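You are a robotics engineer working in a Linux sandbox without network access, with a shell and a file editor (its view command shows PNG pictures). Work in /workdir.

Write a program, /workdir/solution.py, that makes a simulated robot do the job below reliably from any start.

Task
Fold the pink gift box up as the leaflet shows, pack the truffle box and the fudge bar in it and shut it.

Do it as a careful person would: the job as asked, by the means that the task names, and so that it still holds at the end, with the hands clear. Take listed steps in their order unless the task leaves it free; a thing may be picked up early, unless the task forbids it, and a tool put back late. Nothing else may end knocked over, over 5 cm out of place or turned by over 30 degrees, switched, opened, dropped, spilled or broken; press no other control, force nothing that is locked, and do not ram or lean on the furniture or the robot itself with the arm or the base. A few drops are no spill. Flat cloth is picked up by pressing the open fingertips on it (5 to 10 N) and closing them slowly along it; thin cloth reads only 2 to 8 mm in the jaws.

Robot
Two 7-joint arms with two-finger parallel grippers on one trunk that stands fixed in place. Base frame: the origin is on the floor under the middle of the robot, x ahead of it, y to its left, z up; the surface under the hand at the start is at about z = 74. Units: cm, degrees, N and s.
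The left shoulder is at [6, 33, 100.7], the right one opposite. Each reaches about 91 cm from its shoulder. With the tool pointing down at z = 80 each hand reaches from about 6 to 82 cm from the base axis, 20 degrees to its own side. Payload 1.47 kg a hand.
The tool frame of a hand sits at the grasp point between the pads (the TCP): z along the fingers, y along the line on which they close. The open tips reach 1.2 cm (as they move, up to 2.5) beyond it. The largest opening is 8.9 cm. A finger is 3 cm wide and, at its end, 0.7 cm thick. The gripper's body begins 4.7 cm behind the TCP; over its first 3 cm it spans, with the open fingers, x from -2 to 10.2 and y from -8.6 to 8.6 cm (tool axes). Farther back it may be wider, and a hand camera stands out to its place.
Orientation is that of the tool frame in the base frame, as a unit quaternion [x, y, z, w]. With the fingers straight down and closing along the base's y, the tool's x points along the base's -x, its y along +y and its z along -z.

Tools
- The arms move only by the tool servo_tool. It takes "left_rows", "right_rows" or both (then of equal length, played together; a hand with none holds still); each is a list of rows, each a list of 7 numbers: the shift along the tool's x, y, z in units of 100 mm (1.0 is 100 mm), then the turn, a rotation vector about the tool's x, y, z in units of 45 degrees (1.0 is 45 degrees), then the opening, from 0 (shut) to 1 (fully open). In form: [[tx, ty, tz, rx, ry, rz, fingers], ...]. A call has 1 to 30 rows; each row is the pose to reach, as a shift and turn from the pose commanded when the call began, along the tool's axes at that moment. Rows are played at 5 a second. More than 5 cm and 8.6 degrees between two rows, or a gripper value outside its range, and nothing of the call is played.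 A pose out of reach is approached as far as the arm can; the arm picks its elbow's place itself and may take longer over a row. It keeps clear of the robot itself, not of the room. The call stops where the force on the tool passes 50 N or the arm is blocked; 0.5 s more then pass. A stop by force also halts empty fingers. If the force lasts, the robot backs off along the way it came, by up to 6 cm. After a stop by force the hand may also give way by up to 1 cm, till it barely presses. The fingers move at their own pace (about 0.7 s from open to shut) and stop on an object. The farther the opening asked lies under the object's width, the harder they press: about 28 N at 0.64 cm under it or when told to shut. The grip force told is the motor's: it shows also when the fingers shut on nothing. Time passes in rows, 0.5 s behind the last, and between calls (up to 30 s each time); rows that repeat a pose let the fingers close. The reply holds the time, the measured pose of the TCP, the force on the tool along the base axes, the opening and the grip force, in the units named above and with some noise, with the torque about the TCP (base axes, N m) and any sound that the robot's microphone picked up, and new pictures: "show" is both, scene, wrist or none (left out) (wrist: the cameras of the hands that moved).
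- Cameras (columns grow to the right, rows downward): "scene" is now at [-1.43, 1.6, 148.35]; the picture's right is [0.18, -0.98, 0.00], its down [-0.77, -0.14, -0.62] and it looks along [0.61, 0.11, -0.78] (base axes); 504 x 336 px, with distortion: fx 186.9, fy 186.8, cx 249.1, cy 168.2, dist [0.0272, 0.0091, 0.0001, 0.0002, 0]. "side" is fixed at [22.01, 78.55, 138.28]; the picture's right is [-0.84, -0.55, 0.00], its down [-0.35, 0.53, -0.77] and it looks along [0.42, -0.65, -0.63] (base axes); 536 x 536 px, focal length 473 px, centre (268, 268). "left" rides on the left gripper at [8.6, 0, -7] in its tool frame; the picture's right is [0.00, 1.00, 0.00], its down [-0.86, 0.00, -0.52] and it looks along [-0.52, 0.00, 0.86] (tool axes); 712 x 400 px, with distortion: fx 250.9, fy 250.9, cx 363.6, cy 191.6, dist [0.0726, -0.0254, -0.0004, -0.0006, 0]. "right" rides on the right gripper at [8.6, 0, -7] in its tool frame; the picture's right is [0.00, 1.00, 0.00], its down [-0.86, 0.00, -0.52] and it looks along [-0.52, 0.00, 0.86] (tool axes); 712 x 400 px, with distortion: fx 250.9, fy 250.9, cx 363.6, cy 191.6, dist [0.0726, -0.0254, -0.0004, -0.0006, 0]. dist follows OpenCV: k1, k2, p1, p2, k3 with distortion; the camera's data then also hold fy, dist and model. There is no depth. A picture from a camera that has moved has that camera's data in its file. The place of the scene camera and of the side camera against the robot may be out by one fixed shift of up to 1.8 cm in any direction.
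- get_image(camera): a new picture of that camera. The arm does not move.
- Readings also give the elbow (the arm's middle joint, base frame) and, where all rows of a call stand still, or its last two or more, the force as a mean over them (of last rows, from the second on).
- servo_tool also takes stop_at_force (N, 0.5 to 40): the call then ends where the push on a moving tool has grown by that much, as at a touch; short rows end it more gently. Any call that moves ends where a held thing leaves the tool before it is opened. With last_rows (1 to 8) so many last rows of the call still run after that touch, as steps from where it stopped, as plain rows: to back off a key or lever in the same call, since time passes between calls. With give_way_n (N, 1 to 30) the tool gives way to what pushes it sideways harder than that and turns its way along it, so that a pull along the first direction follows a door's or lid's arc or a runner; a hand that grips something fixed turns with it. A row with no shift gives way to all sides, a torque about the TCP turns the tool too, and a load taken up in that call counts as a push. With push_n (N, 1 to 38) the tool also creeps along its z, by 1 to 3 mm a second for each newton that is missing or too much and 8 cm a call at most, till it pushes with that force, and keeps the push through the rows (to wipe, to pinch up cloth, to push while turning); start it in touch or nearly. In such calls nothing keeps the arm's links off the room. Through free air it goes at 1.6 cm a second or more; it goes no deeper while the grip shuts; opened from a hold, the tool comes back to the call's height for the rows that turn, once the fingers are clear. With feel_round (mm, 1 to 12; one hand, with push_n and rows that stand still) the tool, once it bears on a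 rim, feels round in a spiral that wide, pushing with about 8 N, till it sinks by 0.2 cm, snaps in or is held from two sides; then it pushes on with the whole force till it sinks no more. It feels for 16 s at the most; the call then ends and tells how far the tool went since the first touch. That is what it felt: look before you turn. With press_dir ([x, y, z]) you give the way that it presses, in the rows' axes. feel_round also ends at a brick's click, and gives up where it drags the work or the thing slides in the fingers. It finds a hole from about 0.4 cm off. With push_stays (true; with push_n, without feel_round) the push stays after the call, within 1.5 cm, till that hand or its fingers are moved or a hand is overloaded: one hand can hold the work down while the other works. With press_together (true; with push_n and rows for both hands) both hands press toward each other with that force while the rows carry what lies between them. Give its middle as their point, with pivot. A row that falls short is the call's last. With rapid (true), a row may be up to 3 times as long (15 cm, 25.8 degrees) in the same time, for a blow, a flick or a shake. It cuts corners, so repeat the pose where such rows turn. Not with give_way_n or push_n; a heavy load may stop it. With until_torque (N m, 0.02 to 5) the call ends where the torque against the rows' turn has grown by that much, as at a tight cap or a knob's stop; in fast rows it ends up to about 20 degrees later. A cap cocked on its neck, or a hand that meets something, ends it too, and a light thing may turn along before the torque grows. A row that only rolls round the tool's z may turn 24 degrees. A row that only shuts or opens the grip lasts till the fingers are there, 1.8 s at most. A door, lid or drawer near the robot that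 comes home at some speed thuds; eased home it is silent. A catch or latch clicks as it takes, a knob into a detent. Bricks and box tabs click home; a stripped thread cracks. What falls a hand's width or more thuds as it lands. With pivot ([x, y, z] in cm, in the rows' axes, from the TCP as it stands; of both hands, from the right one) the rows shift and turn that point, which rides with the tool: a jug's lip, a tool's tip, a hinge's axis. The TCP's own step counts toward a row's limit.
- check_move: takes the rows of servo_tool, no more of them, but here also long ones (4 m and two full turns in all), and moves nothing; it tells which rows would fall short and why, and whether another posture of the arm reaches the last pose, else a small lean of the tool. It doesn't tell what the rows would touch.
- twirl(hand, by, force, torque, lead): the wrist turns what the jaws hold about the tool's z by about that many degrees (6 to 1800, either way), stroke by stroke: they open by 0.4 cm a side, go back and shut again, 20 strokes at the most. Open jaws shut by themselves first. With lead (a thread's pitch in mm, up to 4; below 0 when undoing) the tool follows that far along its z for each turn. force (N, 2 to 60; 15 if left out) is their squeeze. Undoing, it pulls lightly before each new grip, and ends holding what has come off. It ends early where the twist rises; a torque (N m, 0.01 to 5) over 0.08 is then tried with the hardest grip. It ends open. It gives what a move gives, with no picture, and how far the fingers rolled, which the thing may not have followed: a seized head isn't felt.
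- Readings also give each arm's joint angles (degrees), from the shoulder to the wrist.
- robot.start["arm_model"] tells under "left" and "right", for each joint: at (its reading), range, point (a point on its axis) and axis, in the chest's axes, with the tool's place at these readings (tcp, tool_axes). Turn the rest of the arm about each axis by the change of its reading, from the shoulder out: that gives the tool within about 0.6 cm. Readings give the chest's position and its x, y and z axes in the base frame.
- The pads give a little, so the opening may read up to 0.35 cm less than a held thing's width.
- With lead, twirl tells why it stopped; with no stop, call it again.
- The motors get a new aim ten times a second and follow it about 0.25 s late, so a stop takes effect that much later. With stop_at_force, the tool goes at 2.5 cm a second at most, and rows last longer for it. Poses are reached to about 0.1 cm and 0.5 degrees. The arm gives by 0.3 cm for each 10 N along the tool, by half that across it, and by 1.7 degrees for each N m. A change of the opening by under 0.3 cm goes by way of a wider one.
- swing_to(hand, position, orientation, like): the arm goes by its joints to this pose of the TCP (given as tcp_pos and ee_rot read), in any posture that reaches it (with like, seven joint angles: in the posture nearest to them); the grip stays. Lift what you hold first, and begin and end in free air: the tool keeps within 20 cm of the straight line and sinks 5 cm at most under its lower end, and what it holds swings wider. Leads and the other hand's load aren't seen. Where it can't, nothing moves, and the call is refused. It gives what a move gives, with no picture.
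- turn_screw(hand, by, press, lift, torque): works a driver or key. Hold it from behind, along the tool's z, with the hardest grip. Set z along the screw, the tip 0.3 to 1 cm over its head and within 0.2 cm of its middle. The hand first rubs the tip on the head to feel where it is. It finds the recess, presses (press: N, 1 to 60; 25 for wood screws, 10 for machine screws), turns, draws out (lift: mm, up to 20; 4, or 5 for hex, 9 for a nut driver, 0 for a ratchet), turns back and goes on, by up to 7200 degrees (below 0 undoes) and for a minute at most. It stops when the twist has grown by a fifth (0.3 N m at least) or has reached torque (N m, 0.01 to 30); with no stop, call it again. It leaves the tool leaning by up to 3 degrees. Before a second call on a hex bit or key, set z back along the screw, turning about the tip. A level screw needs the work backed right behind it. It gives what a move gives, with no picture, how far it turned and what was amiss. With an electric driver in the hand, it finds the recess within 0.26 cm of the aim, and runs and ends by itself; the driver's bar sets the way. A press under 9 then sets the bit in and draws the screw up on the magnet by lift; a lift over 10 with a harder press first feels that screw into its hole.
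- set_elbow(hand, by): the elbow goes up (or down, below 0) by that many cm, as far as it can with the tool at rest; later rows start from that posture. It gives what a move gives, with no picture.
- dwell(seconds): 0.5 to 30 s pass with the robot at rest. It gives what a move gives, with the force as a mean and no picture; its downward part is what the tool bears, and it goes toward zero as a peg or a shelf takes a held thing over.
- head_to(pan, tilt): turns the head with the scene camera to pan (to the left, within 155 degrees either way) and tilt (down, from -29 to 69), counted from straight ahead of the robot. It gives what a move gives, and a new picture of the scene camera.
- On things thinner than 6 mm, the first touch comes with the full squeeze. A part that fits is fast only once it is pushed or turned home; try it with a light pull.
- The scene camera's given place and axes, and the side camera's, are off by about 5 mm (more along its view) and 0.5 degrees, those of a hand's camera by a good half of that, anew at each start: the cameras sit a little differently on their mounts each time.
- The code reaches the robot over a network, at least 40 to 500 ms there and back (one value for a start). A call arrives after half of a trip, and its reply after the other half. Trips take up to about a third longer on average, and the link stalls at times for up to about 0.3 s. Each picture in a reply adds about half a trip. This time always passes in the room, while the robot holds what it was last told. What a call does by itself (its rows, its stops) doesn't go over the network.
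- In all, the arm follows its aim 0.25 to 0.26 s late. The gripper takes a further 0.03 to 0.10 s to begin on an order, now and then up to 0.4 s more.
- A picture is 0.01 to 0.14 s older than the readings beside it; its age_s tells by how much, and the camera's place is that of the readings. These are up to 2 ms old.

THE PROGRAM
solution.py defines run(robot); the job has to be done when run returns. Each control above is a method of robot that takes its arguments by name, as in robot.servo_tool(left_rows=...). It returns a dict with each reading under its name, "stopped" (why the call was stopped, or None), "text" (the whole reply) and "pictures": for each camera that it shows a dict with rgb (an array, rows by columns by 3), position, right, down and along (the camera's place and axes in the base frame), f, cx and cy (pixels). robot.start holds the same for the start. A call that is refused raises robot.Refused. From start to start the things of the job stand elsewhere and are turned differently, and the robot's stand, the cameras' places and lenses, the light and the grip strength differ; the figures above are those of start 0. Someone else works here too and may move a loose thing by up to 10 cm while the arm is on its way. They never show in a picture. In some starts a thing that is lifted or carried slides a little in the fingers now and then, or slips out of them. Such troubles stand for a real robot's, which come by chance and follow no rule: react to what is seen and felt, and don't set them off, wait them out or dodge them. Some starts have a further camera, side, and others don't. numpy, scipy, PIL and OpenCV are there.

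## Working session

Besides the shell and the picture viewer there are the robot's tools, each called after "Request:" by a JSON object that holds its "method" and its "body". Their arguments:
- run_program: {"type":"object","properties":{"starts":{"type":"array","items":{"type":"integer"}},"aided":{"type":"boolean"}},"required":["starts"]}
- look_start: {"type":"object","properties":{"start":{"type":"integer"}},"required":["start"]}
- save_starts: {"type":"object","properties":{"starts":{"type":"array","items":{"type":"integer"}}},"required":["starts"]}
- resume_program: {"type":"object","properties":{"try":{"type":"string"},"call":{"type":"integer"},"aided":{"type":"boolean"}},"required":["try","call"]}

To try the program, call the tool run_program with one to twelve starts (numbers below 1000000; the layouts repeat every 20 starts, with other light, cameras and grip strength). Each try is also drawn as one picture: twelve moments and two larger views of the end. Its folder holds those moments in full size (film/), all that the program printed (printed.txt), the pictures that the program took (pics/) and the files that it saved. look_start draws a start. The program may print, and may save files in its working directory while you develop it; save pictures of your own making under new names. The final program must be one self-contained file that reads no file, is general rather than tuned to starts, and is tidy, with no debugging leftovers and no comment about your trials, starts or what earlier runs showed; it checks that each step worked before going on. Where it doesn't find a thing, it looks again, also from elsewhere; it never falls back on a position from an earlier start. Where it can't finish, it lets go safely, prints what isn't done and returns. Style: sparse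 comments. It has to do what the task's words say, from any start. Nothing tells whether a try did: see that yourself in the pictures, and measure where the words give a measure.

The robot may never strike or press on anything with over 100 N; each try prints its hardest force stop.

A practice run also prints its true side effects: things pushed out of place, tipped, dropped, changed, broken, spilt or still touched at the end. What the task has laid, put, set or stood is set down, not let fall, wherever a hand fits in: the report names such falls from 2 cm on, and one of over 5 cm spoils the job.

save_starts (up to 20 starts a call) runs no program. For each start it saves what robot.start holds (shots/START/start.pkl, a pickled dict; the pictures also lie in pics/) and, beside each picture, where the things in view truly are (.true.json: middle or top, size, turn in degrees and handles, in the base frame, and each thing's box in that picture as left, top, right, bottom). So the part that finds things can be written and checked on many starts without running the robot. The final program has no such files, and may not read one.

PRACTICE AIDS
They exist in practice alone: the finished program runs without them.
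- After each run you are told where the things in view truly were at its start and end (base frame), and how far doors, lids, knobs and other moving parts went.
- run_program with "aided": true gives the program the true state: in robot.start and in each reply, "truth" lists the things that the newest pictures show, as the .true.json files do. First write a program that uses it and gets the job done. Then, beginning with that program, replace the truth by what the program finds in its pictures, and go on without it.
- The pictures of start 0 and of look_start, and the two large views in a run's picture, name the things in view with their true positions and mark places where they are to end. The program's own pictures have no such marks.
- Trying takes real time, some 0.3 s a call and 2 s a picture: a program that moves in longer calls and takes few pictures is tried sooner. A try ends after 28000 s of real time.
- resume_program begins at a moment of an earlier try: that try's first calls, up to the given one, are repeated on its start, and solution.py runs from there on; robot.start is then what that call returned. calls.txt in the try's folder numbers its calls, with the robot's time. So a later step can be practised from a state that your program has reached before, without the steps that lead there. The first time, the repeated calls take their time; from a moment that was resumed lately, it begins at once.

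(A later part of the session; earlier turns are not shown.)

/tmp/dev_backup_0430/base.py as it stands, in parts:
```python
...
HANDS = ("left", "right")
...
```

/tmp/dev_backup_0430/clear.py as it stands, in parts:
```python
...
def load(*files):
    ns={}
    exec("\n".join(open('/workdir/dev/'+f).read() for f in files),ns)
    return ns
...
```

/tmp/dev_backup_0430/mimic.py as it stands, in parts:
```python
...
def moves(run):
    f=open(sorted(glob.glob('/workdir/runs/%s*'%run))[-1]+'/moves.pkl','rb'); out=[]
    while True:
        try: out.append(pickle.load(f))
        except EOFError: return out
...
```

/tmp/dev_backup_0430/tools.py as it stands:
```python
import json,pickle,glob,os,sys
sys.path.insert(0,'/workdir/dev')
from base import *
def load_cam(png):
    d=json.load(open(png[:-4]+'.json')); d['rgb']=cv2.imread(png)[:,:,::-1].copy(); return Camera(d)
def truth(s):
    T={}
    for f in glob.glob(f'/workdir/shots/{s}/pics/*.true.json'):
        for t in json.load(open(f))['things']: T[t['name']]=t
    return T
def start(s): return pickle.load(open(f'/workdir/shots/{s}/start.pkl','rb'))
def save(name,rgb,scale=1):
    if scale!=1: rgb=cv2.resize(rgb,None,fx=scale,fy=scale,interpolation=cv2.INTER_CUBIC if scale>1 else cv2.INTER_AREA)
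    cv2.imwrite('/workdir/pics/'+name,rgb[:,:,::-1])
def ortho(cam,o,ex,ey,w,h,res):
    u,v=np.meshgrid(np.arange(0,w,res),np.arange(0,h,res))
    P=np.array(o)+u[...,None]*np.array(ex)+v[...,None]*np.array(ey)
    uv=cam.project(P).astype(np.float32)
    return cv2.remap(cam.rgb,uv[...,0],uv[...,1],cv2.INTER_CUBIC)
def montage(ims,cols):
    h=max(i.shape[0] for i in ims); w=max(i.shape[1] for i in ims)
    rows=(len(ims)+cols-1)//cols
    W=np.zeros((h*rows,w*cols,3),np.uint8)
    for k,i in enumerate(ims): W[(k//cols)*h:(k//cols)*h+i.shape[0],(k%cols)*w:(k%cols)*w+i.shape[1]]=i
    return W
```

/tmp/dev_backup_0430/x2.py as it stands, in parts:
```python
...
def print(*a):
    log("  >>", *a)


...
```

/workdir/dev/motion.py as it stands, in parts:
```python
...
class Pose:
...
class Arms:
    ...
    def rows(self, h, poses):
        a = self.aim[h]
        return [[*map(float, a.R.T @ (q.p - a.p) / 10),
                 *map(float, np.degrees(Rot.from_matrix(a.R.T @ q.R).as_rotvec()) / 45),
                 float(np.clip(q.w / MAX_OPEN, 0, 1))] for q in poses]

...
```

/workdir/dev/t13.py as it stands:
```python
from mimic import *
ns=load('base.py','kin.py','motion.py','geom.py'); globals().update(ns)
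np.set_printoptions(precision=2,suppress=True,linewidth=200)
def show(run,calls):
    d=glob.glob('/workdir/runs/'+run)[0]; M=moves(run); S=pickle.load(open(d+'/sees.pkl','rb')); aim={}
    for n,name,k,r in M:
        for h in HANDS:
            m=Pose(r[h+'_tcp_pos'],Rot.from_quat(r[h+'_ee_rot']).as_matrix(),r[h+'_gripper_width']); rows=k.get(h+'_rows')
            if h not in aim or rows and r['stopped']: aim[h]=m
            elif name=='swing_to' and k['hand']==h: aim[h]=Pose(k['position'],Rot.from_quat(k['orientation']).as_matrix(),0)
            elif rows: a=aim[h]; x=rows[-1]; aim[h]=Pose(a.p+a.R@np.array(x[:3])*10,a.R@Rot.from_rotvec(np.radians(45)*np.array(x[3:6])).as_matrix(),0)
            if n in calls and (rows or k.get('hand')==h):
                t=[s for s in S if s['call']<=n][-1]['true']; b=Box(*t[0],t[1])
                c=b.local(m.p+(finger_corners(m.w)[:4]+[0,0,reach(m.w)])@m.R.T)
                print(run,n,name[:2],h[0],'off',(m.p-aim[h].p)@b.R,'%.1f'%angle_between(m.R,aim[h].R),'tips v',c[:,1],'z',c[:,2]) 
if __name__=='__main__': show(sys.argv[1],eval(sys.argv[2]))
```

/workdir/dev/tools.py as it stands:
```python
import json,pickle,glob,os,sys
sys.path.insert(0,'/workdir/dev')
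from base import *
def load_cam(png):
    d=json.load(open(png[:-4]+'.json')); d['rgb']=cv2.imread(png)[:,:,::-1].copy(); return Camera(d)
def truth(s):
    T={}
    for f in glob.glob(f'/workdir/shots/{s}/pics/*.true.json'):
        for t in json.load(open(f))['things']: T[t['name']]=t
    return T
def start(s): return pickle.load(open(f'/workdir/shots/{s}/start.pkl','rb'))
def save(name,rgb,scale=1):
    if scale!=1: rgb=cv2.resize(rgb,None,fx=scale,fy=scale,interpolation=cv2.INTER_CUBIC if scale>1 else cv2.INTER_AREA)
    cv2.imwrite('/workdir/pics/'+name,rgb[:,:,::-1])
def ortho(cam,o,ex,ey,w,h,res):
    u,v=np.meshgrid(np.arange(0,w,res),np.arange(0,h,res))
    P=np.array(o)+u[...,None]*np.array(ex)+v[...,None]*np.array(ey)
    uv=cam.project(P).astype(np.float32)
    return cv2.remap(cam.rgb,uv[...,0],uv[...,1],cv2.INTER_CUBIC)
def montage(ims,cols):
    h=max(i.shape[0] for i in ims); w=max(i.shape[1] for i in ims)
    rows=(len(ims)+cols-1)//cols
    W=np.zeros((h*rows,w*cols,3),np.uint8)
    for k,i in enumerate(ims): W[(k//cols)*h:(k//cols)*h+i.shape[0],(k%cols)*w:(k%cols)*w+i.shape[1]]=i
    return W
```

View /workdir/runs/049_start3/film/10_658s.png

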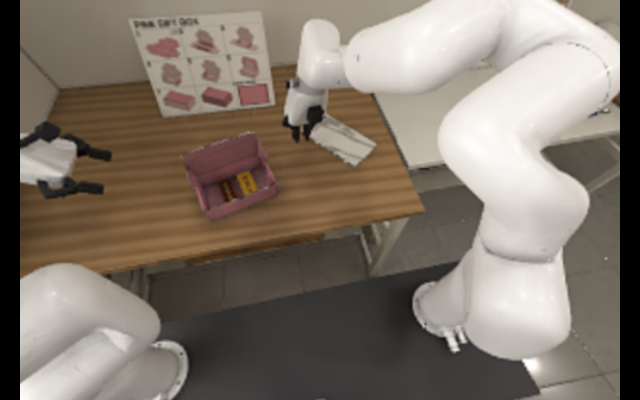

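```bash
cd /workdir/runs/049_start3; python3 - <<'E'
from PIL import Image
fs=['pics/375_left.png','pics/376_right.png','pics/388_left.png','pics/389_right.png']
W=Image.new('RGB',(1424,800))
for k,f in enumerate(fs): W.paste(Image.open(f).convert('RGB'),(712*(k%2),400*(k//2)))
W.save('/workdir/pics/a.png')
E
cd /workdir/dev; python3 t13.py 049_start3 "[335,336,337,338]"; cat mimic.py; grep -n "fold_wings" ../runs/048*/trace.txt | cut -c1-250
```

```text
049_start3 335 se l off [-0.15  0.01 -0.16] 0.4 tips v [7.97 6.29 8.04 6.35] z [14.5  14.61 15.36 15.46]
049_start3 335 se r off [-0.05  0.06 -0.04] 0.2 tips v [6.49 8.18 6.53 8.22] z [14.72 14.62 15.6  15.5 ]
049_start3 336 se l off [-0.04 -0.05 -0.1 ] 0.4 tips v [-1.55 -1.57  0.46  0.45] z [11.12 11.1  13.34 13.32]
049_start3 336 se r off [0.01 0.08 0.22] 0.4 tips v [-1.31 -1.27  0.69  0.72] z [11.43 11.44 13.67 13.68]
049_start3 337 se l off [-0.07 -0.01  0.01] 0.4 tips v [-2.48 -2.47  0.51  0.52] z [14.1  14.74 14.35 14.99]
049_start3 338 se r off [-0.18 -0.03  0.02] 0.2 tips v [-2.24 -2.23  0.75  0.76] z [14.76 14.1  15.02 14.36]
from tools import *
from clear import load
ns=load('base.py','kin.py','motion.py'); globals().update(ns)
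def moves(run):
    f=open(sorted(glob.glob('/workdir/runs/%s*'%run))[-1]+'/moves.pkl','rb'); out=[]
    while True:
        try: out.append(pickle.load(f))
        except EOFError: return out
def follow(ch,q,poses,W=np.ones(7),damp=0.3,pull=0.0,sub=3):
    """min-norm tracking; returns joints per pose and the miss"""
    Q=[];M=[]; scale=np.array([1,1,1,20,20,20.])
    for pose in poses:
        for k in range(sub+3):
            p,R,J,_=ch.forward(q); err=np.r_[pose.p-p,Rot.from_matrix(pose.R@R.T).as_rotvec()]*scale/max(1,sub-k)
            w=W.copy()
            for _ in range(3):
                Jw=J*scale[:,None]*w; d=w*(Jw.T@np.linalg.solve(Jw@Jw.T+damp*np.eye(6),err))
                over=((q+d>ch.hi)|(q+d<ch.lo))&(w>0)
                if not over.any(): break
                w=w*~over
            q=np.clip(q+np.clip(d,-.5,.5),ch.lo,ch.hi)
        p,R,_,_=ch.forward(q); Q.append(q); M.append(np.linalg.norm(pose.p-p)+angle_between(R,pose.R)/3)
    return np.array(Q),np.array(M)
if __name__=='__main__':
    st=start(7); CH={h:Chain(st,h) for h in HANDS}; M=moves(sys.argv[1]); cases=[]
    for a,b in zip(M,M[1:]):
        for h in HANDS:
            rows=b[2].get(h+'_rows')
            if not rows or b[3]['stopped']: continue
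            q0,q1=np.radians(a[3][h+'_joint angles']),np.radians(b[3][h+'_joint angles'])
            if np.abs(q1-q0).max()<0.3: continue
            p,R,_,_=CH[h].forward(q0)
            cases.append((b[0],h,q0,q1,[Pose(p+R@np.array(r[:3])*10,R@Rot.from_rotvec(np.radians(45)*np.array(r[3:6])).as_matrix(),0) for r in rows]))
    for W in ([1]*7,[.5,.5,.5,1,1,1,1],[.3,.3,.3,.5,1,1,1],[1,1,.3,1,1,1,1]):
        E=[]
        for n,h,q0,q1,P in cases:
            Q,m=follow(CH[h],q0,P,np.array(W,float)); E.append(np.degrees(np.abs(Q[-1]-q1).max()))
        print(W,'median %.1f'%np.median(E),' '.join('%d:%.0f'%(c[0],e) for c,e in zip(cases,E) if e>12))
72:283 535.5 servo play<hover<approach<take<bring<fold_wings<clo [('l', 0, 8.83, [-0.4, -0.1, 0.9]), ('r', 8, 3.97, [0.7, 0.3, -0.9], '48 29 9 88 -6 63 -35')]
73:284 535.5 get_i view<see<see<approach<take<bring<fold_wings<c [('l', 0, 0, None), ('r', 0, 0, None)]
74:285 535.5 get_i view<see<see<approach<take<bring<fold_wings<c [('l', 0, 0, None), ('r', 0, 0, None)]
75:286 539.2 servo play<take<bring<fold_wings<close_up [('l', 0, 8.83, [0.04, 0.03, 0.13]), ('r', 9, 0.29, [0.15, -0.23, -0.12], '48 37 8 94 -8 49 -34')]
76:287 541.0 servo play<set<take<bring<fold_wings<close_up [('l', 0, 8.83, [0.09, 0.03, -0.13]), ('r', 6, 0.29, [-0.01, -0.72, 2.36], '48 36 8 95 -8 48 -33')]
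77:288 544.7 servo play<bring<fold_wings<close_up [('l', 0, 8.83, [-0.4, -0.2, 0.0]), ('r', 15, 0.29, [0.2, -0.5, -1.2], '37 30 10 107 -8 43 -53')]
78:289 546.3 servo play<leave<bring<fold_wings<close_up [('l', 0, 8.83, [0.1, -0.17, 0.1]), ('r', 3, 4.47, [0.03, -0.11, -0.03], '37 30 10 107 -9 43 -53')]
79:290 549.1 servo play<park<leave<bring<fold_wings<close_up [('l', 0, 8.83, [-0.1, -0.4, 0.3]), ('r', 11, 8.85, [0.1, 0.0, 0.3], '6 -3 -2 134 64 65 -124')]
80:291 551.5 servo play<park<park_both<bring<fold_wings<close_up [('l', 9, 8.83, [-0.6, 0.7, -0.6], '-39 10 7 116 43 90 -137'), ('r', 0, 8.85, [0.1, 0.1, 0.5])]
81:292 551.5 get_i view<see<see<bring<fold_wings<close_up [('l', 0, 0, None), ('r', 0, 0, None)]
82:293 551.5 get_i view<see<see<bring<fold_wings<close_up [('l', 0, 0, None), ('r', 0, 0, None)]
83:294 554.1 servo play<hover<approach<fold_wings<close_up [('l', 6, 3.01, [0.4, 0.8, -0.4], '-21 4 19 115 19 62 -86'), ('r', 0, 8.85, [-0.3, 0.0, 0.2])]
84:295 556.1 servo play<hover<approach<fold_wings<close_up [('l', 0, 3.01, [-0.2, -0.7, -0.1]), ('r', 6, 2.96, [0.1, -0.2, 0.3], '23 40 2 62 16 78 -83')]
85:296 556.1 get_i view<see<see<approach<fold_wings<close_up [('l', 0, 0, None), ('r', 0, 0, None)]
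86:297 556.1 get_i view<see<see<approach<fold_wings<close_up [('l', 0, 0, None), ('r', 0, 0, None)]
87:298 556.1 get_i view<see<see<approach<fold_wings<close_up [('l', 0, 0, None), ('r', 0, 0, None)]
88:299 562.0 servo play<fold_wings<close_up [('l', 8, 0.28, [0.28, -0.03, -0.06], '-20 7 19 120 19 55 -86'), ('r', 8, 0.29, [0.02, 0.26, -0.02], '26 42 0 67 18 72 -84')]
89:300 567.6 servo play<fold_wings<close_up [('l', 25, 0.28, [-0.6, 0.6, 1.1], '-49 -40 74 166 -25 -11 74'), ('r', 25, 0.29, [-1.0, -1.3, 3.2], '106 36 -71 134 -34 -14 72')]
90:301 570.6 servo play<fold_wings<close_up [('l', 10, 2.4, [-0.6, 0.6, 0.4], '16 -19 -22 147 3 44 9'), ('r', 0, 0.3, [-0.6, -0.4, 4.1])]
91:302 576.3 servo play<fold_wings<close_up [('l', 0, 2.4, [0.3, 0.5, -0.4]), ('r', 23, 2.43, [0.0, 0.2, 0.2], '57 18 -37 109 26 53 -8')]
92:303 578.3 servo play<park<park_both<fold_wings<close_up [('l', 7, 8.89, [0.2, -0.8, 0.0], '14 -16 -25 135 3 54 3'), ('r', 0, 2.43, [1.1, 0.6, 0.2])]
93:304 581.9 swing swing<swing<park<park_both<fold_wings<close_up [('l', 0, 8.89, [0.5, -0.3, -0.6], '-34 10 0 116 43 91 -137'), ('r', 0, 2.43, [0.0, 0.3, 0.4])]
94:305 582.9 servo play<swing<park<park_both<fold_wings<close_up [('l', 2, 8.89, [0.41, -0.26, 0.2], '-33 10 0 116 43 91 -137'), ('r', 0, 2.43, [0.13, 0.12, 0.12])]
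95:306 585.1 servo play<park<park_both<fold_wings<close_up [('l', 0, 8.89, [0.0, -0.2, 0.5]), ('r', 8, 8.88, [0.0, -0.3, 0.8], '59 -8 -36 127 6 53 6')]
96:307 588.5 swing swing<swing<park<park_both<fold_wings<close_up [('l', 0, 8.89, [0.3, 0.0, 0.6]), ('r', 0, 8.88, [0.5, -0.2, -0.6], '17 -3 -13 134 64 65 -124')]
97:308 589.5 servo play<swing<park<park_both<fold_wings<close_up [('l', 0, 8.89, [-0.14, -0.17, -0.09]), ('r', 2, 8.88, [-0.26, -0.01, -0.08], '17 -3 -13 134 64 65 -124')]
98:309 589.5 get_i view<see<see<fold_wings<close_up [('l', 0, 0, None), ('r', 0, 0, None)]
99:310 589.5 get_i view<see<see<fold_wings<close_up [('l', 0, 0, None), ('r', 0, 0, None)]
```

View /workdir/pics/a.png

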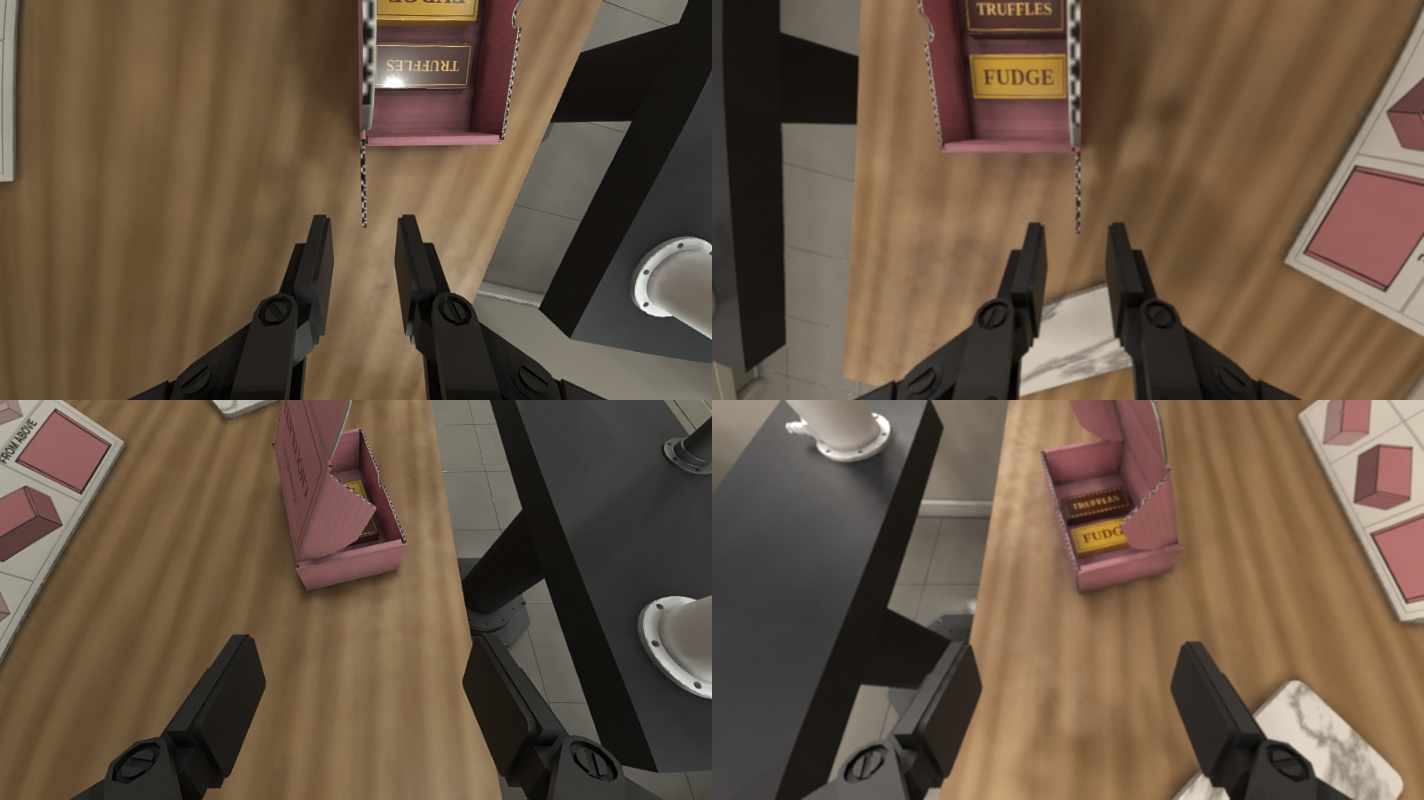

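```bash
cd /workdir/dev; python3 t13.py 049_start9 "range(33,90)" | cut -c12-140; sed -n 41,57p ../runs/049_start9/trace.txt | cut -c1-200
```

```text
33 se l off [ 0.03 -0.03 -0.1 ] 0.4 tips v [26.02 25.96 24.3  24.24] z [19.98 19.93 22.44 22.39]
34 se r off [ 0.05  0.01 -0.07] 0.3 tips v [-25.72 -25.68 -24.01 -23.97] z [19.97 19.99 22.44 22.46]
35 sw r off [-0.02 -0.02 -0.01] 0.2 tips v [-25.76 -25.7  -24.05 -23.99] z [20.04 20.04 22.51 22.51]
36 se r off [-0.01 -0.02 -0.02] 0.2 tips v [-25.75 -25.71 -24.04 -24.  ] z [20.03 20.03 22.49 22.5 ]
37 se l off [ 0.03 -0.02 -0.46] 0.3 tips v [4.51 4.51 2.22 2.22] z [ 9.54  9.55 11.47 11.48]
38 se r off [ 0.02  0.08 -0.09] 0.4 tips v [-16.99 -16.56 -14.   -13.57] z [11.28 11.13 11.18 11.03]
41 se l off [ 0.13  0.1  -0.22] 0.3 tips v [ 0.51  0.51 -1.78 -1.78] z [0.2  0.21 2.14 2.14]
42 se l off [0.52 0.09 0.35] 0.5 tips v [ 0.52  0.51 -1.78 -1.78] z [0.18 0.17 2.12 2.1 ]
43 se l off [0.59 0.09 0.53] 0.7 tips v [ 0.52  0.51 -1.78 -1.78] z [0.17 0.16 2.11 2.09]
44 se l off [0.59 0.08 0.62] 0.8 tips v [ 0.52  0.52 -1.77 -1.77] z [0.18 0.16 2.12 2.1 ]
45 se l off [0.57 0.09 0.65] 0.8 tips v [ 0.51  0.51 -1.78 -1.78] z [0.17 0.16 2.11 2.09]
48 se r off [-0.01  0.13  0.12] 0.2 tips v [-17.28 -16.87 -14.29 -13.88] z [1.49 1.32 1.4  1.24]
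49 se r off [-0.03 -0.1  -0.02] 0.5 tips v [-10.63 -10.66  -8.16  -8.19] z [2.93 2.9  4.63 4.6 ]
50 se r off [ 0.02 -0.02  0.02] 0.1 tips v [-15.47 -15.48 -13.01 -13.02] z [2.89 2.9  4.61 4.61]
51 se l off [-0.01  0.03 -0.22] 0.3 tips v [ 0.46  0.45 -1.84 -1.85] z [2.2  2.2  4.13 4.14]
52 se l off [ 0.05 -0.04 -0.1 ] 0.5 tips v [3.93 3.93 1.81 1.8 ] z [0.3  0.31 2.42 2.42]
53 se l off [ 0.36 -0.02  0.29] 0.5 tips v [3.95 3.94 1.83 1.82] z [0.21 0.2  2.33 2.32]
54 se l off [0.45 0.02 0.49] 0.5 tips v [3.95 3.94 1.84 1.83] z [0.21 0.19 2.34 2.32]
55 se l off [0.46 0.01 0.56] 0.5 tips v [3.95 3.95 1.84 1.83] z [0.2  0.18 2.33 2.31]
58 se l off [0.46 0.07 0.65] 0.5 tips v [3.71 3.67 1.59 1.56] z [0.31 0.28 2.44 2.41]
58 se r off [ 0.04 -0.05 -0.01] 0.2 tips v [-16.03 -15.98 -13.57 -13.52] z [3.16 3.14 4.87 4.86]
59 se l off [ 0.09 -0.36 -0.09] 0.4 tips v [25.42 25.26 23.69 23.53] z [19.32 19.46 21.77 21.91]
60 se r off [ 0.1  -0.28  0.01] 0.2 tips v [-26.22 -26.13 -24.51 -24.41] z [20.01 20.04 22.47 22.5 ]
64 se l off [ 0.03 -0.13 -0.02] 0.3 tips v [4.25 4.23 1.96 1.93] z [ 9.28  9.29 11.21 11.22]
65 se r off [-0.06 -0.07  0.01] 0.3 tips v [-17.15 -16.78 -14.16 -13.79] z [11.37 11.2  11.28 11.11]
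68 se l off [-0.07 -0.02  0.47] 0.4 tips v [ 0.37  0.35 -1.94 -1.96] z [0.16 0.18 2.08 2.09]
69 se l off [ 0.32 -0.02  1.03] 0.4 tips v [ 0.37  0.35 -1.93 -1.95] z [0.15 0.15 2.07 2.08]
70 se l off [0.26 0.05 0.85] 0.4 tips v [ 0.37  0.35 -1.93 -1.95] z [0.15 0.15 2.07 2.08]
71 se l off [0.27 0.08 0.8 ] 0.4 tips v [ 0.37  0.35 -1.94 -1.96] z [0.15 0.15 2.06 2.07]
72 se l off [0.28 0.08 0.75] 0.4 tips v [ 0.37  0.35 -1.94 -1.96] z [0.15 0.15 2.06 2.07]
75 se r off [-0.18  0.06 -0.06] 0.3 tips v [-17.37 -17.   -14.38 -14.  ] z [1.31 1.13 1.23 1.05]
76 se r off [ 0.18 -0.28  0.06] 0.2 tips v [-10.83 -10.87  -8.38  -8.41] z [2.98 3.01 4.7  4.73]
77 se r off [-0.08  0.   -0.13] 0.1 tips v [-15.47 -15.49 -13.02 -13.03] z [2.72 2.74 4.45 4.47]
78 se l off [-0.01  0.04 -0.21] 0.5 tips v [ 0.43  0.41 -1.88 -1.9 ] z [1.48 1.5  3.39 3.41]
79 se l off [0.06 0.07 0.43] 0.1 tips v [3.9  3.88 1.78 1.76] z [0.17 0.18 2.29 2.3 ]
80 se l off [0.37 0.08 0.89] 0.6 tips v [3.89 3.88 1.78 1.77] z [0.17 0.17 2.3  2.3 ]
81 se l off [0.31 0.17 0.74] 0.6 tips v [3.9  3.89 1.78 1.76] z [0.18 0.17 2.29 2.29]
84 se r off [0.09 0.31 1.4 ] 1.5 tips v [-4.8  -4.8  -1.81 -1.81] z [2.23 2.25 2.47 2.48]
85 se r off [-0.18 -0.02 -0.16] 0.2 tips v [-14.81 -14.81 -12.09 -12.09] z [6.75 6.77 8.01 8.03]
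86 se l off [-0.08 -0.02 -0.17] 0.3 tips v [3.64 3.61 1.51 1.48] z [1.57 1.58 3.68 3.69]
87 se l off [ 0.16 -0.2  -0.19] 0.3 tips v [25.59 25.41 23.86 23.68] z [19.23 19.34 21.68 21.8 ]
88 se r off [-0.07 -0.01  0.13] 0.2 tips v [-25.99 -25.83 -24.29 -24.12] z [20.13 20.16 22.6  22.63]
41 73.2 servo play<holding_down<__enter__<lift_flap<raise_f [('l', 6, 0.0, [-0.8, 0.3, 0.1], '-21 24 18 127 50 45 -135'), ('r', 0, 4.51, [-0.7, -0.6, -0.1])]
42 75.0 servo play<press<holding_down<__enter__<lift_flap<r [('l', 5, 0.0, [2.67, -1.06, 10.74], '-21 24 18 128 50 44 -136'), ('r', 0, 4.51, [-0.16, 0.02, 0.07])]
43 76.9 servo play<press<holding_down<__enter__<lift_flap<r [('l', 5, 0.0, [3.66, -0.84, 12.62], '-21 24 18 128 51 44 -136'), ('r', 0, 4.51, [0.12, -0.11, -0.17])]
44 78.6 servo play<press<holding_down<__enter__<lift_flap<r [('l', 5, 0.0, [3.44, -2.1, 14.81], '-22 24 18 128 51 44 -137'), ('r', 0, 4.51, [0.31, -0.06, 0.02])]
45 80.4 servo play<press<holding_down<__enter__<lift_flap<r [('l', 5, 0.0, [2.93, -0.83, 15.06], '-22 24 18 128 51 44 -136'), ('r', 0, 4.51, [-0.1, 0.19, -0.2])]
46 80.4 get_i view<see<see<lift_flap<raise_front [('l', 0, 0, None), ('r', 0, 0, None)]
47 80.4 get_i view<see<see<lift_flap<raise_front [('l', 0, 0, None), ('r', 0, 0, None)]
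48 82.6 servo play<lift_flap<raise_front [('l', 0, 0.0, [2.7, -1.7, 15.3]), ('r', 3, 4.51, [-1.1, 0.0, 0.0], '66 46 -31 88 26 55 -67')]
49 88.3 servo play<lift_flap<raise_front [('l', 0, 0.0, [0.18, 3.16, 16.53]), ('r', 25, 4.51, [-0.18, 0.0, 0.19], '46 36 -6 103 63 32 -100')]
50 90.0 servo play<lift_flap<raise_front [('l', 0, 0.0, [0.7, 2.6, 16.1]), ('r', 5, 4.51, [0.3, 0.1, 0.5], '41 32 -5 110 65 33 -107')]
51 91.5 servo play<holding_down<__exit__<lift_flap<raise_fr [('l', 4, 0.0, [0.4, 0.6, -0.2], '-21 21 18 128 49 47 -133'), ('r', 0, 4.51, [0.0, -0.3, 0.0])]
52 93.3 servo play<holding_down<__enter__<raise_front [('l', 5, 0.0, [-1.0, -0.1, -0.6], '-28 21 16 133 52 51 -144'), ('r', 0, 4.51, [-0.8, -0.8, -0.1])]
53 95.0 servo play<press<holding_down<__enter__<raise_front [('l', 5, 0.0, [2.6, -1.38, 8.35], '-28 21 16 134 52 51 -145'), ('r', 0, 4.51, [-0.18, -0.08, -0.02])]
54 96.7 servo play<press<holding_down<__enter__<raise_front [('l', 5, 0.0, [2.82, -1.05, 13.0], '-28 22 16 134 52 51 -146'), ('r', 0, 4.51, [-0.23, -0.07, -0.12])]
55 98.4 servo play<press<holding_down<__enter__<raise_front [('l', 5, 0.0, [2.11, -1.03, 16.04], '-28 22 16 133 52 51 -146'), ('r', 0, 4.51, [-0.04, 0.01, -0.1])]
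56 98.4 get_i view<see<see<raise_front [('l', 0, 0, None), ('r', 0, 0, None)]
57 98.4 get_i view<see<see<raise_front [('l', 0, 0, None), ('r', 0, 0, None)]
```

```bash
cd /workdir/dev; cat > t14.py <<'E'
from mimic import *
np.set_printoptions(precision=2,suppress=True,linewidth=200)
def offs(run):
    M=moves(run); aim={}; out=[]
    for n,name,k,r in M:
        for h in HANDS:
            m=Pose(r[h+'_tcp_pos'],Rot.from_quat(r[h+'_ee_rot']).as_matrix(),r[h+'_gripper_width']); rows=k.get(h+'_rows'); tail=None; L=0
            if h not in aim or rows and r['stopped']: aim[h]=m
            elif name=='swing_to' and k['hand']==h: aim[h]=Pose(k['position'],Rot.from_quat(k['orientation']).as_matrix(),0)
            elif rows:
                a=aim[h]; x=rows[-1]; aim[h]=Pose(a.p+a.R@np.array(x[:3])*10,a.R@Rot.from_rotvec(np.radians(45)*np.array(x[3:6])).as_matrix(),0)
                L=np.linalg.norm(x[:3])*10
            F=np.linalg.norm(r.get(h+'_mean force',r[h+'_wrist_force']))
            out.append((n,h,name,len(rows or ()),L,m.p-aim[h].p,F,np.degrees(Rot.from_matrix(m.R@aim[h].R.T).as_rotvec())))
    return out
if __name__=='__main__':
    O=offs(sys.argv[1])
    for h in HANDS:
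        o=[x for x in O if x[1]==h]
        for x in o[:int(sys.argv[2])]:
            print(x[0],h[0],x[2][:2],x[3],'%.1f'%x[4],x[5],'F%.1f'%x[6],x[7])
E
python3 t14.py 049_start3 62 | grep " r "
```

```text
1 r sw 0 0.0 [0. 0. 0.] F0.7 [0. 0. 0.]
2 r se 0 0.0 [0. 0. 0.] F0.4 [0. 0. 0.]
3 r sw 0 0.0 [-0.02  0.04 -0.03] F1.0 [-0.09  0.14 -0.07]
4 r se 2 0.0 [0.01 0.03 0.02] F0.1 [-0.11  0.03 -0.19]
7 r se 13 11.6 [ 0.02  0.01 -0.01] F0.3 [0.05 0.05 0.04]
11 r se 10 12.5 [0.1  0.05 0.02] F0.6 [ 0.26  0.04 -0.02]
14 r se 6 11.5 [-0.05  0.04 -0.01] F0.6 [-0.14  0.06  0.21]
15 r se 5 8.0 [ 0.07 -0.04  0.02] F0.9 [-0.04  0.   -0.15]
16 r se 5 0.5 [0.14 0.07 0.28] F4.1 [ 0.09 -0.31 -0.28]
17 r se 5 0.2 [0.22 0.08 0.43] F5.3 [ 0.24 -0.52 -0.13]
18 r se 5 0.0 [0.24 0.08 0.47] F5.4 [ 0.24 -0.52 -0.13]
19 r se 5 0.0 [0.24 0.07 0.49] F6.9 [ 0.16 -0.55 -0.26]
20 r se 30 20.5 [ 0.21 -0.1   0.48] F10.1 [ 0.   -0.22 -0.06]
21 r se 7 5.3 [ 0.2  -0.14  0.47] F8.4 [-0.08 -0.24 -0.19]
22 r se 4 6.6 [-0.    0.18  0.09] F0.9 [-0.06 -0.   -0.04]
23 r se 3 9.0 [0.13 0.02 0.09] F0.4 [ 0.08 -0.08 -0.02]
27 r se 8 12.9 [ 0.03  0.02 -0.03] F0.4 [ 0.17 -0.21 -0.07]
28 r se 5 8.0 [ 0.   -0.11  0.13] F0.8 [-0.06  0.08 -0.11]
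29 r se 5 0.7 [0.14 0.03 0.52] F4.7 [ 0.17 -0.21 -0.07]
30 r se 5 0.2 [0.19 0.1  0.71] F6.6 [ 0.32 -0.28 -0.06]
31 r se 27 7.2 [-0.06  0.34  0.68] F10.7 [ 0.34 -0.18  0.23]
32 r se 4 6.8 [ 0.02  0.06 -0.09] F0.7 [-0.09  0.07 -0.01]
33 r se 3 9.0 [ 0.    0.21 -0.05] F0.3 [-0.02 -0.02 -0.12]
36 r se 0 0.0 [ 0.    0.19 -0.07] F1.1 [-0.02 -0.02 -0.12]
37 r se 12 14.2 [-0.06  0.06 -0.01] F1.1 [ 0.09 -0.07 -0.22]
38 r se 0 0.0 [-0.05  0.03 -0.01] F1.0 [-0.02  0.04 -0.25]
39 r se 8 15.0 [-0.11  0.19 -0.01] F0.4 [ 0.05 -0.31 -0.17]
42 r se 0 0.0 [-0.11  0.17 -0.01] F1.0 [ 0.13 -0.23 -0.18]
43 r se 0 0.0 [-0.13  0.16  0.  ] F0.6 [ 0.13 -0.23 -0.18]
44 r se 0 0.0 [-0.14  0.16  0.01] F0.2 [ 0.13 -0.23 -0.18]
47 r se 3 10.0 [0.02 0.13 0.07] F0.3 [0.04 0.02 0.14]
48 r se 25 5.4 [ 0.22 -0.19  0.22] F5.1 [-0.1  -0.11 -0.31]
49 r se 5 4.9 [ 0.17  0.01 -0.08] F0.5 [-0.13  0.02 -0.18]
50 r se 0 0.0 [ 0.16  0.02 -0.09] F1.0 [-0.13  0.02 -0.18]
51 r se 0 0.0 [ 0.16 -0.01 -0.08] F1.1 [-0.13  0.02 -0.18]
52 r se 0 0.0 [ 0.15 -0.02 -0.07] F0.1 [-0.13  0.02 -0.18]
53 r se 0 0.0 [ 0.15 -0.02 -0.07] F0.3 [-0.13  0.02 -0.18]
54 r se 0 0.0 [ 0.15 -0.02 -0.07] F0.3 [-0.13  0.02 -0.18]
55 r se 0 0.0 [ 0.14 -0.02 -0.06] F0.2 [-0.13  0.02 -0.18]
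58 r se 22 12.2 [0.17 0.4  1.29] F22.9 [ 0.89 -0.2   0.32]
59 r se 11 0.0 [0. 0. 0.] F4.3 [0. 0. 0.]
60 r se 9 12.2 [-0.27 -0.14 -0.44] F0.7 [-0.28  0.11 -0.1 ]
61 r se 0 0.0 [-0.2  -0.13 -0.4 ] F0.5 [-0.36  0.03 -0.12]
62 r se 0 0.0 [-0.19 -0.1  -0.4 ] F1.0 [-0.36  0.03 -0.12]
63 r se 9 18.0 [-0.37  0.08 -0.23] F0.9 [-0.28  0.15 -0.29]
66 r se 7 26.8 [-0.32  0.19 -0.51] F0.9 [-0.25  0.02 -0.3 ]
67 r se 0 0.0 [-0.32  0.16 -0.5 ] F0.8 [-0.25  0.02 -0.3 ]
70 r se 6 10.8 [-0.09  0.08 -0.12] F3.2 [-0.17 -0.05 -0.31]
71 r se 5 2.1 [0.49 0.57 1.74] F21.4 [ 0.83 -1.18 -0.4 ]
72 r se 5 0.4 [0.42 0.42 1.39] F16.7 [ 0.75 -1.1  -0.38]
73 r se 5 0.0 [0.39 0.43 1.4 ] F18.3 [ 0.52 -1.15 -0.55]
76 r se 0 0.0 [0.39 0.43 1.4 ] F18.8 [ 0.5  -1.01 -0.44]
77 r se 0 0.0 [0.38 0.43 1.4 ] F17.7 [ 0.5  -1.01 -0.44]
78 r se 0 0.0 [0.38 0.43 1.4 ] F18.3 [ 0.5  -1.01 -0.44]
79 r se 0 0.0 [0.38 0.43 1.4 ] F18.7 [ 0.5  -1.01 -0.44]
80 r se 4 3.6 [-0.26 -0.03 -0.51] F1.8 [-0.33 -0.06 -0.31]
81 r se 3 10.2 [-0.13 -0.13 -0.39] F0.4 [-0.25  0.02 -0.29]
82 r se 6 22.4 [-0.26  0.16 -0.33] F1.0 [-0.1   0.15 -0.4 ]
83 r se 6 10.5 [-0.14  0.11 -0.13] F6.2 [ 0.16  0.16 -0.3 ]
84 r se 5 1.2 [0.17 0.53 0.9 ] F17.7 [ 0.93 -0.43 -0.37]
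87 r se 3 0.0 [0.31 0.51 1.01] F3.2 [ 1.09 -0.58 -0.5 ]
88 r se 0 0.0 [0.25 0.48 1.05] F4.3 [ 1.09 -0.58 -0.5 ]
```

```bash
cd /workdir/dev; cat > t15.py <<'E'
from t14 import *
D={}
for run in ('049_start3','049_start9','048_start7'):
    O=offs(run)
    for h in HANDS:
        o=[x for x in O if x[1]==h]
        for a,b in zip(o,o[1:]):
            if b[3] and a[6]<1.3 and b[6]<1.3 and np.abs(b[5]).max()>0:
                key=int(np.digitize(b[4],[0.01,0.5,2,5,10,20]))
                D.setdefault(key,[]).append(np.r_[b[5]-a[5],b[7]-a[7]])
for k in sorted(D): print(k,len(D[k]),np.median(np.abs(D[k]),0)*1.48)
E
python3 t15.py
```

```text
0 56 [0.01 0.01 0.01 0.   0.01 0.  ]
1 7 [0.07 0.07 0.1  0.16 0.16 0.22]
2 9 [0.09 0.15 0.11 0.14 0.14 0.15]
3 10 [0.05 0.11 0.1  0.03 0.2  0.15]
4 54 [0.09 0.11 0.13 0.13 0.12 0.13]
5 93 [0.11 0.09 0.12 0.17 0.16 0.19]
6 60 [0.17 0.11 0.15 0.2  0.18 0.19]
```

```bash
cd /workdir/dev; cat dry.py; ls ../shots/9 ../shots/9/pics; python3 -c "
import json;d=json.load(open('/workdir/shots/9/pics/000_scene.true.json'));print(type(d));print(json.dumps(d)[:900])"; grep -n "^def " tools.py clear.py
```

```text
"""kinematic dry run of the whole program; python3 dry.py [starts] [-v]"""
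from tools import *
import traceback, time
from clear import load, hand_parts, clearance
from mimic import follow
from scipy.spatial import cKDTree
ns=load('base.py','kin.py','motion.py','geom.py','eyes.py','table.py','work.py','walls.py','sides.py','pack.py','lid.py','main.py'); globals().update(ns)
np.set_printoptions(precision=1,suppress=True,linewidth=200)
PLUMB=("call","play","go","must","move","move_both","view","<listcomp>","<module>","run","attempt","servo_tool","swing_to","note","where","check","dry","travel","swing","holding_down","__enter__","__exit__","_run","main")
def where(): return '<'.join(x.name for x in traceback.extract_stack()[::-1] if x.name not in PLUMB)[:34]
HP={}; PREP=Arms.prepare
def hand_pts(pose):
    k=round(pose.w)
    if k not in HP: HP[k]=np.concatenate(list(hand_parts(min(k,8.9)).values()))[::3]
    return pose.p+HP[k]@pose.R.T
class Fake:
    class Refused(Exception): pass
    def __init__(s,n):
        s.start=start(n); s.T=truth(n); s.ch={h:Chain(s.start,h) for h in HANDS}; s.t=0; s.n=0; s.out=[]; s.log=[]
        s.q={h:np.radians(s.start[h+'_joint angles']) for h in HANDS}
        s.aim={h:Pose(*s.ch[h].forward(s.q[h])[:2],8.9) for h in HANDS}; s.holds={h:0.3 for h in HANDS}
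        s.start={**s.start,**s.reply()}
    def reply(s,text='',stopped=None):
        r=dict(text=text,stopped=stopped,t=s.t)
        for h in HANDS:
            p,R,_,_=s.ch[h].forward(s.q[h])
            r.update({h+'_tcp_pos':p,h+'_ee_rot':Rot.from_matrix(R).as_quat(),h+'_gripper_width':max(s.aim[h].w,s.holds[h]),h+'_wrist_force':[0,0,0],h+'_joint angles':np.degrees(s.q[h])})
        return r
    def note(s,text): s.out.append('%d %s: %s'%(s.n,where(),text))
    def links(s,h,q):
        p,R,_,P=s.ch[h].forward(q); w=p-24.7*R[:,2]
        return np.concatenate([np.linspace(P[3],w,7),np.linspace(w,p-17*R[:,2],3)]),Pose(p,R,s.aim[h].w)
    def check(s,Q,free=False):
        n=max(len(v) for v in Q.values()); near=(99,); low={}; job=s.job
        for i in list(range(0,n,2))+[n-1]:
            L={h:s.links(h,Q[h][min(i,len(Q[h])-1)] if h in Q else s.q[h]) for h in HANDS}
            H={h:hand_pts(L[h][1]) for h in HANDS}
            d=[np.linalg.norm(L['left'][0][:,None]-L['right'][0],axis=-1).min()-12]
            if np.linalg.norm(L['left'][1].p-L['right'][1].p)<45: d+=[cKDTree(H['left']).query(H['right'])[0].min()]
            d+=[np.linalg.norm(L[h][0][:,None]-H[OTHER[h]][::4],axis=-1).min()-6 for h in HANDS]
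            near=min(near,(min(d),int(np.argmin(d))))
            for h in Q:
                A=L[h][0]; body=np.maximum(np.abs(A[6:]-[6,0,100.7])-[0,33,0],0)
                low[h,'body']=min(low.get((h,'body'),99),np.linalg.norm(body,axis=1).min()-18)
                for name,t in s.T.items():
                    if name.startswith('pink') or 'size' not in t: continue
                    if name in SWEETS and ('pack' in where() or name in job.packed): continue
                    loc=(H[h]-t['centre'])@rot(UP,t.get('yaw',0))
                    low[h,name]=min(low.get((h,name),99),np.linalg.norm(np.maximum(np.abs(loc)-np.array(t['size'])/2,0),axis=1).min()+(1.5 if 'pack' in where() else 0))
                if free and job.box is not None and np.linalg.norm(L[h][1].p-job.box.at(MIDDLE))<45 and (free==2 or i>=n//3):
                    q=L[h][1]; c=clearance(ns,job.box,Pose(job.box.local(q.p),job.box.R.T@q.R,q.w)); k=min(c,key=c.get)
                    if c[k]<(2.5 if free==2 else 0.7): low[h,'/'.join(k)]=min(low.get((h,'/'.join(k)),99),c[k]-(1 if free==2 else 0))
        if near[0]<1.2: s.note('ARMS %.1f (%d)'%near)
        bad=['%s:%s %.1f'%(k[0][0],k[1],v) for k,v in low.items() if v<1.5]
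        if bad: s.note('NEAR '+', '.join(bad[:3]))
    def servo_tool(s,**k):
        s.n+=1; Q={}; text=''; w=where(); free=w.startswith(('park','hover','look_for','survey','pick_up'))
        for h in HANDS:
            rows=k.get(h+'_rows')
            if not rows: continue
            assert len(rows)<=30
            a=s.aim[h]; P=[Pose(a.p+a.R@np.array(r[:3])*10,a.R@Rot.from_rotvec(np.radians(45)*np.array(r[3:6])).as_matrix(),r[6]*8.9) for r in rows]
            Q[h],M=follow(s.ch[h],s.q[h],P,sub=2); D=np.degrees(np.vstack([s.q[h],Q[h]])); step=np.abs(np.diff(D,axis=0)); o=[]
            if M.max()>0.4: o.append('miss %.1f/%.1f'%(M.max(),M[-1]))
            if step.max()>(50 if free else 25): o.append('step j%d %d'%(step.max(0).argmax()+1,step.max()))
            lim=np.minimum(np.degrees(s.ch[h].hi)-D[1:],D[1:]-np.degrees(s.ch[h].lo)).min(0)
            if lim.min()<(1 if free else 5): o.append('limit j%d'%(lim.argmin()+1))
            sig=min(np.linalg.svd(s.ch[h].forward(q)[2]*np.array([1,1,1,20,20,20])[:,None],compute_uv=False)[-1] for q in Q[h][::-2])
            if not free and sig<1.5: o.append('sig %.1f'%sig)
            if o: s.note(h[0]+' '+' '.join(o)+' '+str(np.round(D[-1]).astype(int).tolist()))
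            s.log.append((s.n,w,h,D))
            s.aim[h]=P[-1]
            if M[-1]>1.0: text+=h+' hand out of reach'; s.aim[h]=Pose(*s.ch[h].forward(Q[h][-1])[:2],P[-1].w)
        s.check(Q,free and not w.startswith('pick_up')); s.t+=0.2*len(next(iter(Q.values())))+0.8
        for h in Q: s.q[h]=Q[h][-1]
        return s.reply(text)
    def swing_to(s,hand,position,orientation,like=None):
        s.n+=1; h=hand; goal=Pose(position,Rot.from_quat(orientation).as_matrix(),s.aim[h].w); ch=s.ch[h]
        q0=np.radians(like) if like is not None else ch.posture(goal)[0]
        q,m=follow(ch,q0,[goal]*3); q=q[-1]
        Q=np.linspace(s.q[h],q,14); P=np.array([ch.forward(x)[0] for x in Q]); a,b=P[0],P[-1]
        k=np.clip((P-a)@(b-a)/max((b-a)@(b-a),1e-6),0,1); off=np.linalg.norm(P-a-k[:,None]*(b-a),axis=1).max(); sink=min(a[2],b[2])-P[:,2].min()
        s.log.append((s.n,'SWING '+where(),h,np.degrees(Q)))
        if m[-1]>0.5: s.note('swing refused %s miss %.1f'%(h,m[-1])); raise s.Refused('no')
        if off>24: s.note('swing wide %s off %.0f sink %.0f'%(h,off,sink))
        s.check({h:Q},2) if sink<6 else None; s.q[h]=q; s.aim[h]=goal; s.t+=3
        return s.reply()
def dry(n,verbose=False):
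    r=Fake(n); job=r.job=Job(r); T=r.T
    V=[View(k,p,np.zeros(6)) for k,p in r.start['pictures'].items() if k!='side']
    blank=find_box(V,Box(0,0,74,0))
    for v in V: v.set_cast(colour_cast([v],blank))
    table=Table(V,blank,job.arms.chain)
    f=glob.glob('/workdir/runs/039_start%d/survey.pkl'%n)
    if f and n not in (1,3,6):
        d=pickle.load(open(f[0],'rb')); table.free=d['free']; table.edge=d['edge']; table.low,table.high=(distances(table.free|(GRID[...,0]<table.edge+k)) for k in (3,48))
    class J:
        def __init__(s,*a): pass
        def trusts(s,b): return True
    saved=dict(ns)
    def see(job,changed={},*shapes,**k):
        job.box=job.box.folded(**changed); r.t+=1
        if 'lid' in changed and changed['lid']==90: job.box=job.box.folded(tuck=89)
        return 0
    Job.see=see; Job.view=lambda job,name:V[0]
    Job.press=lambda job,hands,force:setattr(r,'t',r.t+4)
    def drag(job,pair,way):
        saved['drag'](job,pair,way); turn=wrapped(way[-1].yaw-way[0].yaw); yaw=way[-1].yaw-np.clip(0.375*turn,-15,15)
        job.box=Box(*(way[-1].at(MIDDLE)-rot(UP,yaw)@MIDDLE),yaw); r.out.append('   drag -> (%.0f,%.0f,%.0f)'%(*job.box.o[:2],yaw))
    def latch(job,side,pose):
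        job.move(side,[pose.but(w=0)]*3+[pose.moved(-UP)]+[pose.but(w=3.5)]*2+[pose.but(w=3.5).back(4)]); return True
    inside={}
    def find_sweet(job,hand,name,near,reach):
        if name in inside: return inside[name]
        if reach==3: return near,0
        return np.array(T[name]['centre'])-0.9*UP,T[name]['yaw']
    def touch_down(job,hand,pose):
        q=pose.moved(1.2*UP) if 'pick_up' in where() else pose
        job.arms.go({hand:q}); r.holds[hand]=4.4 if 'pick_up' in where() else 0.3
        return q
    def put_in(job,name,hand,taken,foot,u):
        saved['put_in'](job,name,hand,taken,foot,u); inside[name]=(job.box.at([u,0.3,CARD]),job.box.yaw+90); r.out.append('   %s by %s'%(name,hand))
    def prepare(arms,h,path,after=()):
        counts=[len(arms.densify({h:part},4.8,8.4)[h]) for part in (path[:1],path)]; rate=partial(arms.chain[h].roughness,poses=arms.densify({h:[*path,*after]},4.8,8.4)[h],work=range(*counts))
        a=rate(np.radians(arms.joints(h))); PREP(arms,h,path,after); b=rate(np.radians(arms.joints(h)))
        if a!=b or b>15: r.out.append(('   ' if b<30 else '')+'prepare %s %s %.1f -> %.1f %s'%(where()[8:],h,a,b,np.round(arms.joints(h)).astype(int).tolist()))
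    Arms.prepare=prepare
    ns.update(drag=drag,latch=latch,find_sweet=find_sweet,touch_down=touch_down,put_in=put_in,Judge=J,find_box=lambda *a:blank,fit=lambda v,b,*a:b,colour_cast=lambda *a:np.zeros(2),Table=lambda *a:table,print=lambda *a:r.out.append('>> '+' '.join(a)),TRIES=1)
    places=[]
    try:
        for k,step in enumerate(STEPS[:int(os.environ.get('N',99))]):
            ok=ns['attempt'](job,step); places.append('%d(%.0f,%.0f,%.0f)'%(k,*job.box.o[:2],job.box.yaw))
            if not ok: break
    finally: ns.update(saved)
    places=[b for a,b in zip(['']+places,places) if a[1:]!=b[1:]]
    print('== %d edge %.0f t=%.0f calls %d'%(n,table.edge,r.t,r.n),*places)
    for l in r.out:
        if verbose or not l.startswith('   '): print('  ',l)
    pickle.dump(r.log,open('/tmp/dry%d.pkl'%n,'wb'))
if __name__=='__main__':
    for n in [int(a) for a in sys.argv[1:] if a.isdigit()] or range(20): dry(n,'-v' in sys.argv)
../shots/9:
pics
start.pkl

../shots/9/pics:
000_left.json
000_left.png
000_left.true.json
000_right.json
000_right.png
000_right.true.json
000_scene.json
000_scene.png
000_scene.true.json
000_side.json
000_side.png
000_side.true.json
<class 'dict'>
{"time_s": 0.0, "things": [{"name": "pink gift box", "centre": [56.9, 33.1, 74.1], "size": [21.6, 13.3, 0.3], "yaw": -53.0, "tilt": 0, "foot_top_z": [74.0, 74.3], "box": [189, 131, 253, 170]}, {"name": "truffle box", "centre": [55.3, -14.2, 76.1], "size": [10.5, 4.4, 1.8], "yaw": 3.0, "tilt": 0, "foot_top_z": [75.2, 77.0], "box": [340, 166, 356, 195]}, {"name": "pink gift box inside", "top": [57.3, 33.3, 74.3], "size": [17.2, 10.6], "yaw": -53.0}, {"name": "fudge bar", "centre": [54.1, -3.3, 76.1], "size": [10.5, 4.4, 1.8], "yaw": 10.0, "tilt": 0, "foot_top_z": [75.2, 77.0], "box": [308, 161, 323, 190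]}, {"name": "marble slab", "centre": [54.7, -8.8, 74.6], "size": [13.0, 25.0, 1.2], "yaw": 6.0, "tilt": 0, "foot_top_z": [74.0, 75.2], "box": [293, 160, 370, 202]}, {"name": "pink gift box front wall", "centre": [49.2, 27.2, 74.1], "moves": "turns", "axis": [-0.6, 0.8, 0.0], "pivot": [51.6,
tools.py:4:def load_cam(png):
tools.py:6:def truth(s):
tools.py:11:def start(s): return pickle.load(open(f'/workdir/shots/{s}/start.pkl','rb'))
tools.py:12:def save(name,rgb,scale=1):
tools.py:15:def ortho(cam,o,ex,ey,w,h,res):
tools.py:20:def montage(ims,cols):
clear.py:3:def load(*files):
clear.py:8:def boxpts(x,y,z,step=0.45):
clear.py:13:def hand_parts(w):
clear.py:27:def poly_dist(pts,poly):
clear.py:33:def clearance(ns,box,pose,skip=()):
clear.py:47:def report(ns,items,limit=0.8,skip=()):
clear.py:53:def ik(ns,hand,box,path):
clear.py:59:def between(a,b):
clear.py:63:def sweep(ns,tag,box,poses,hand=None,other=None):
```

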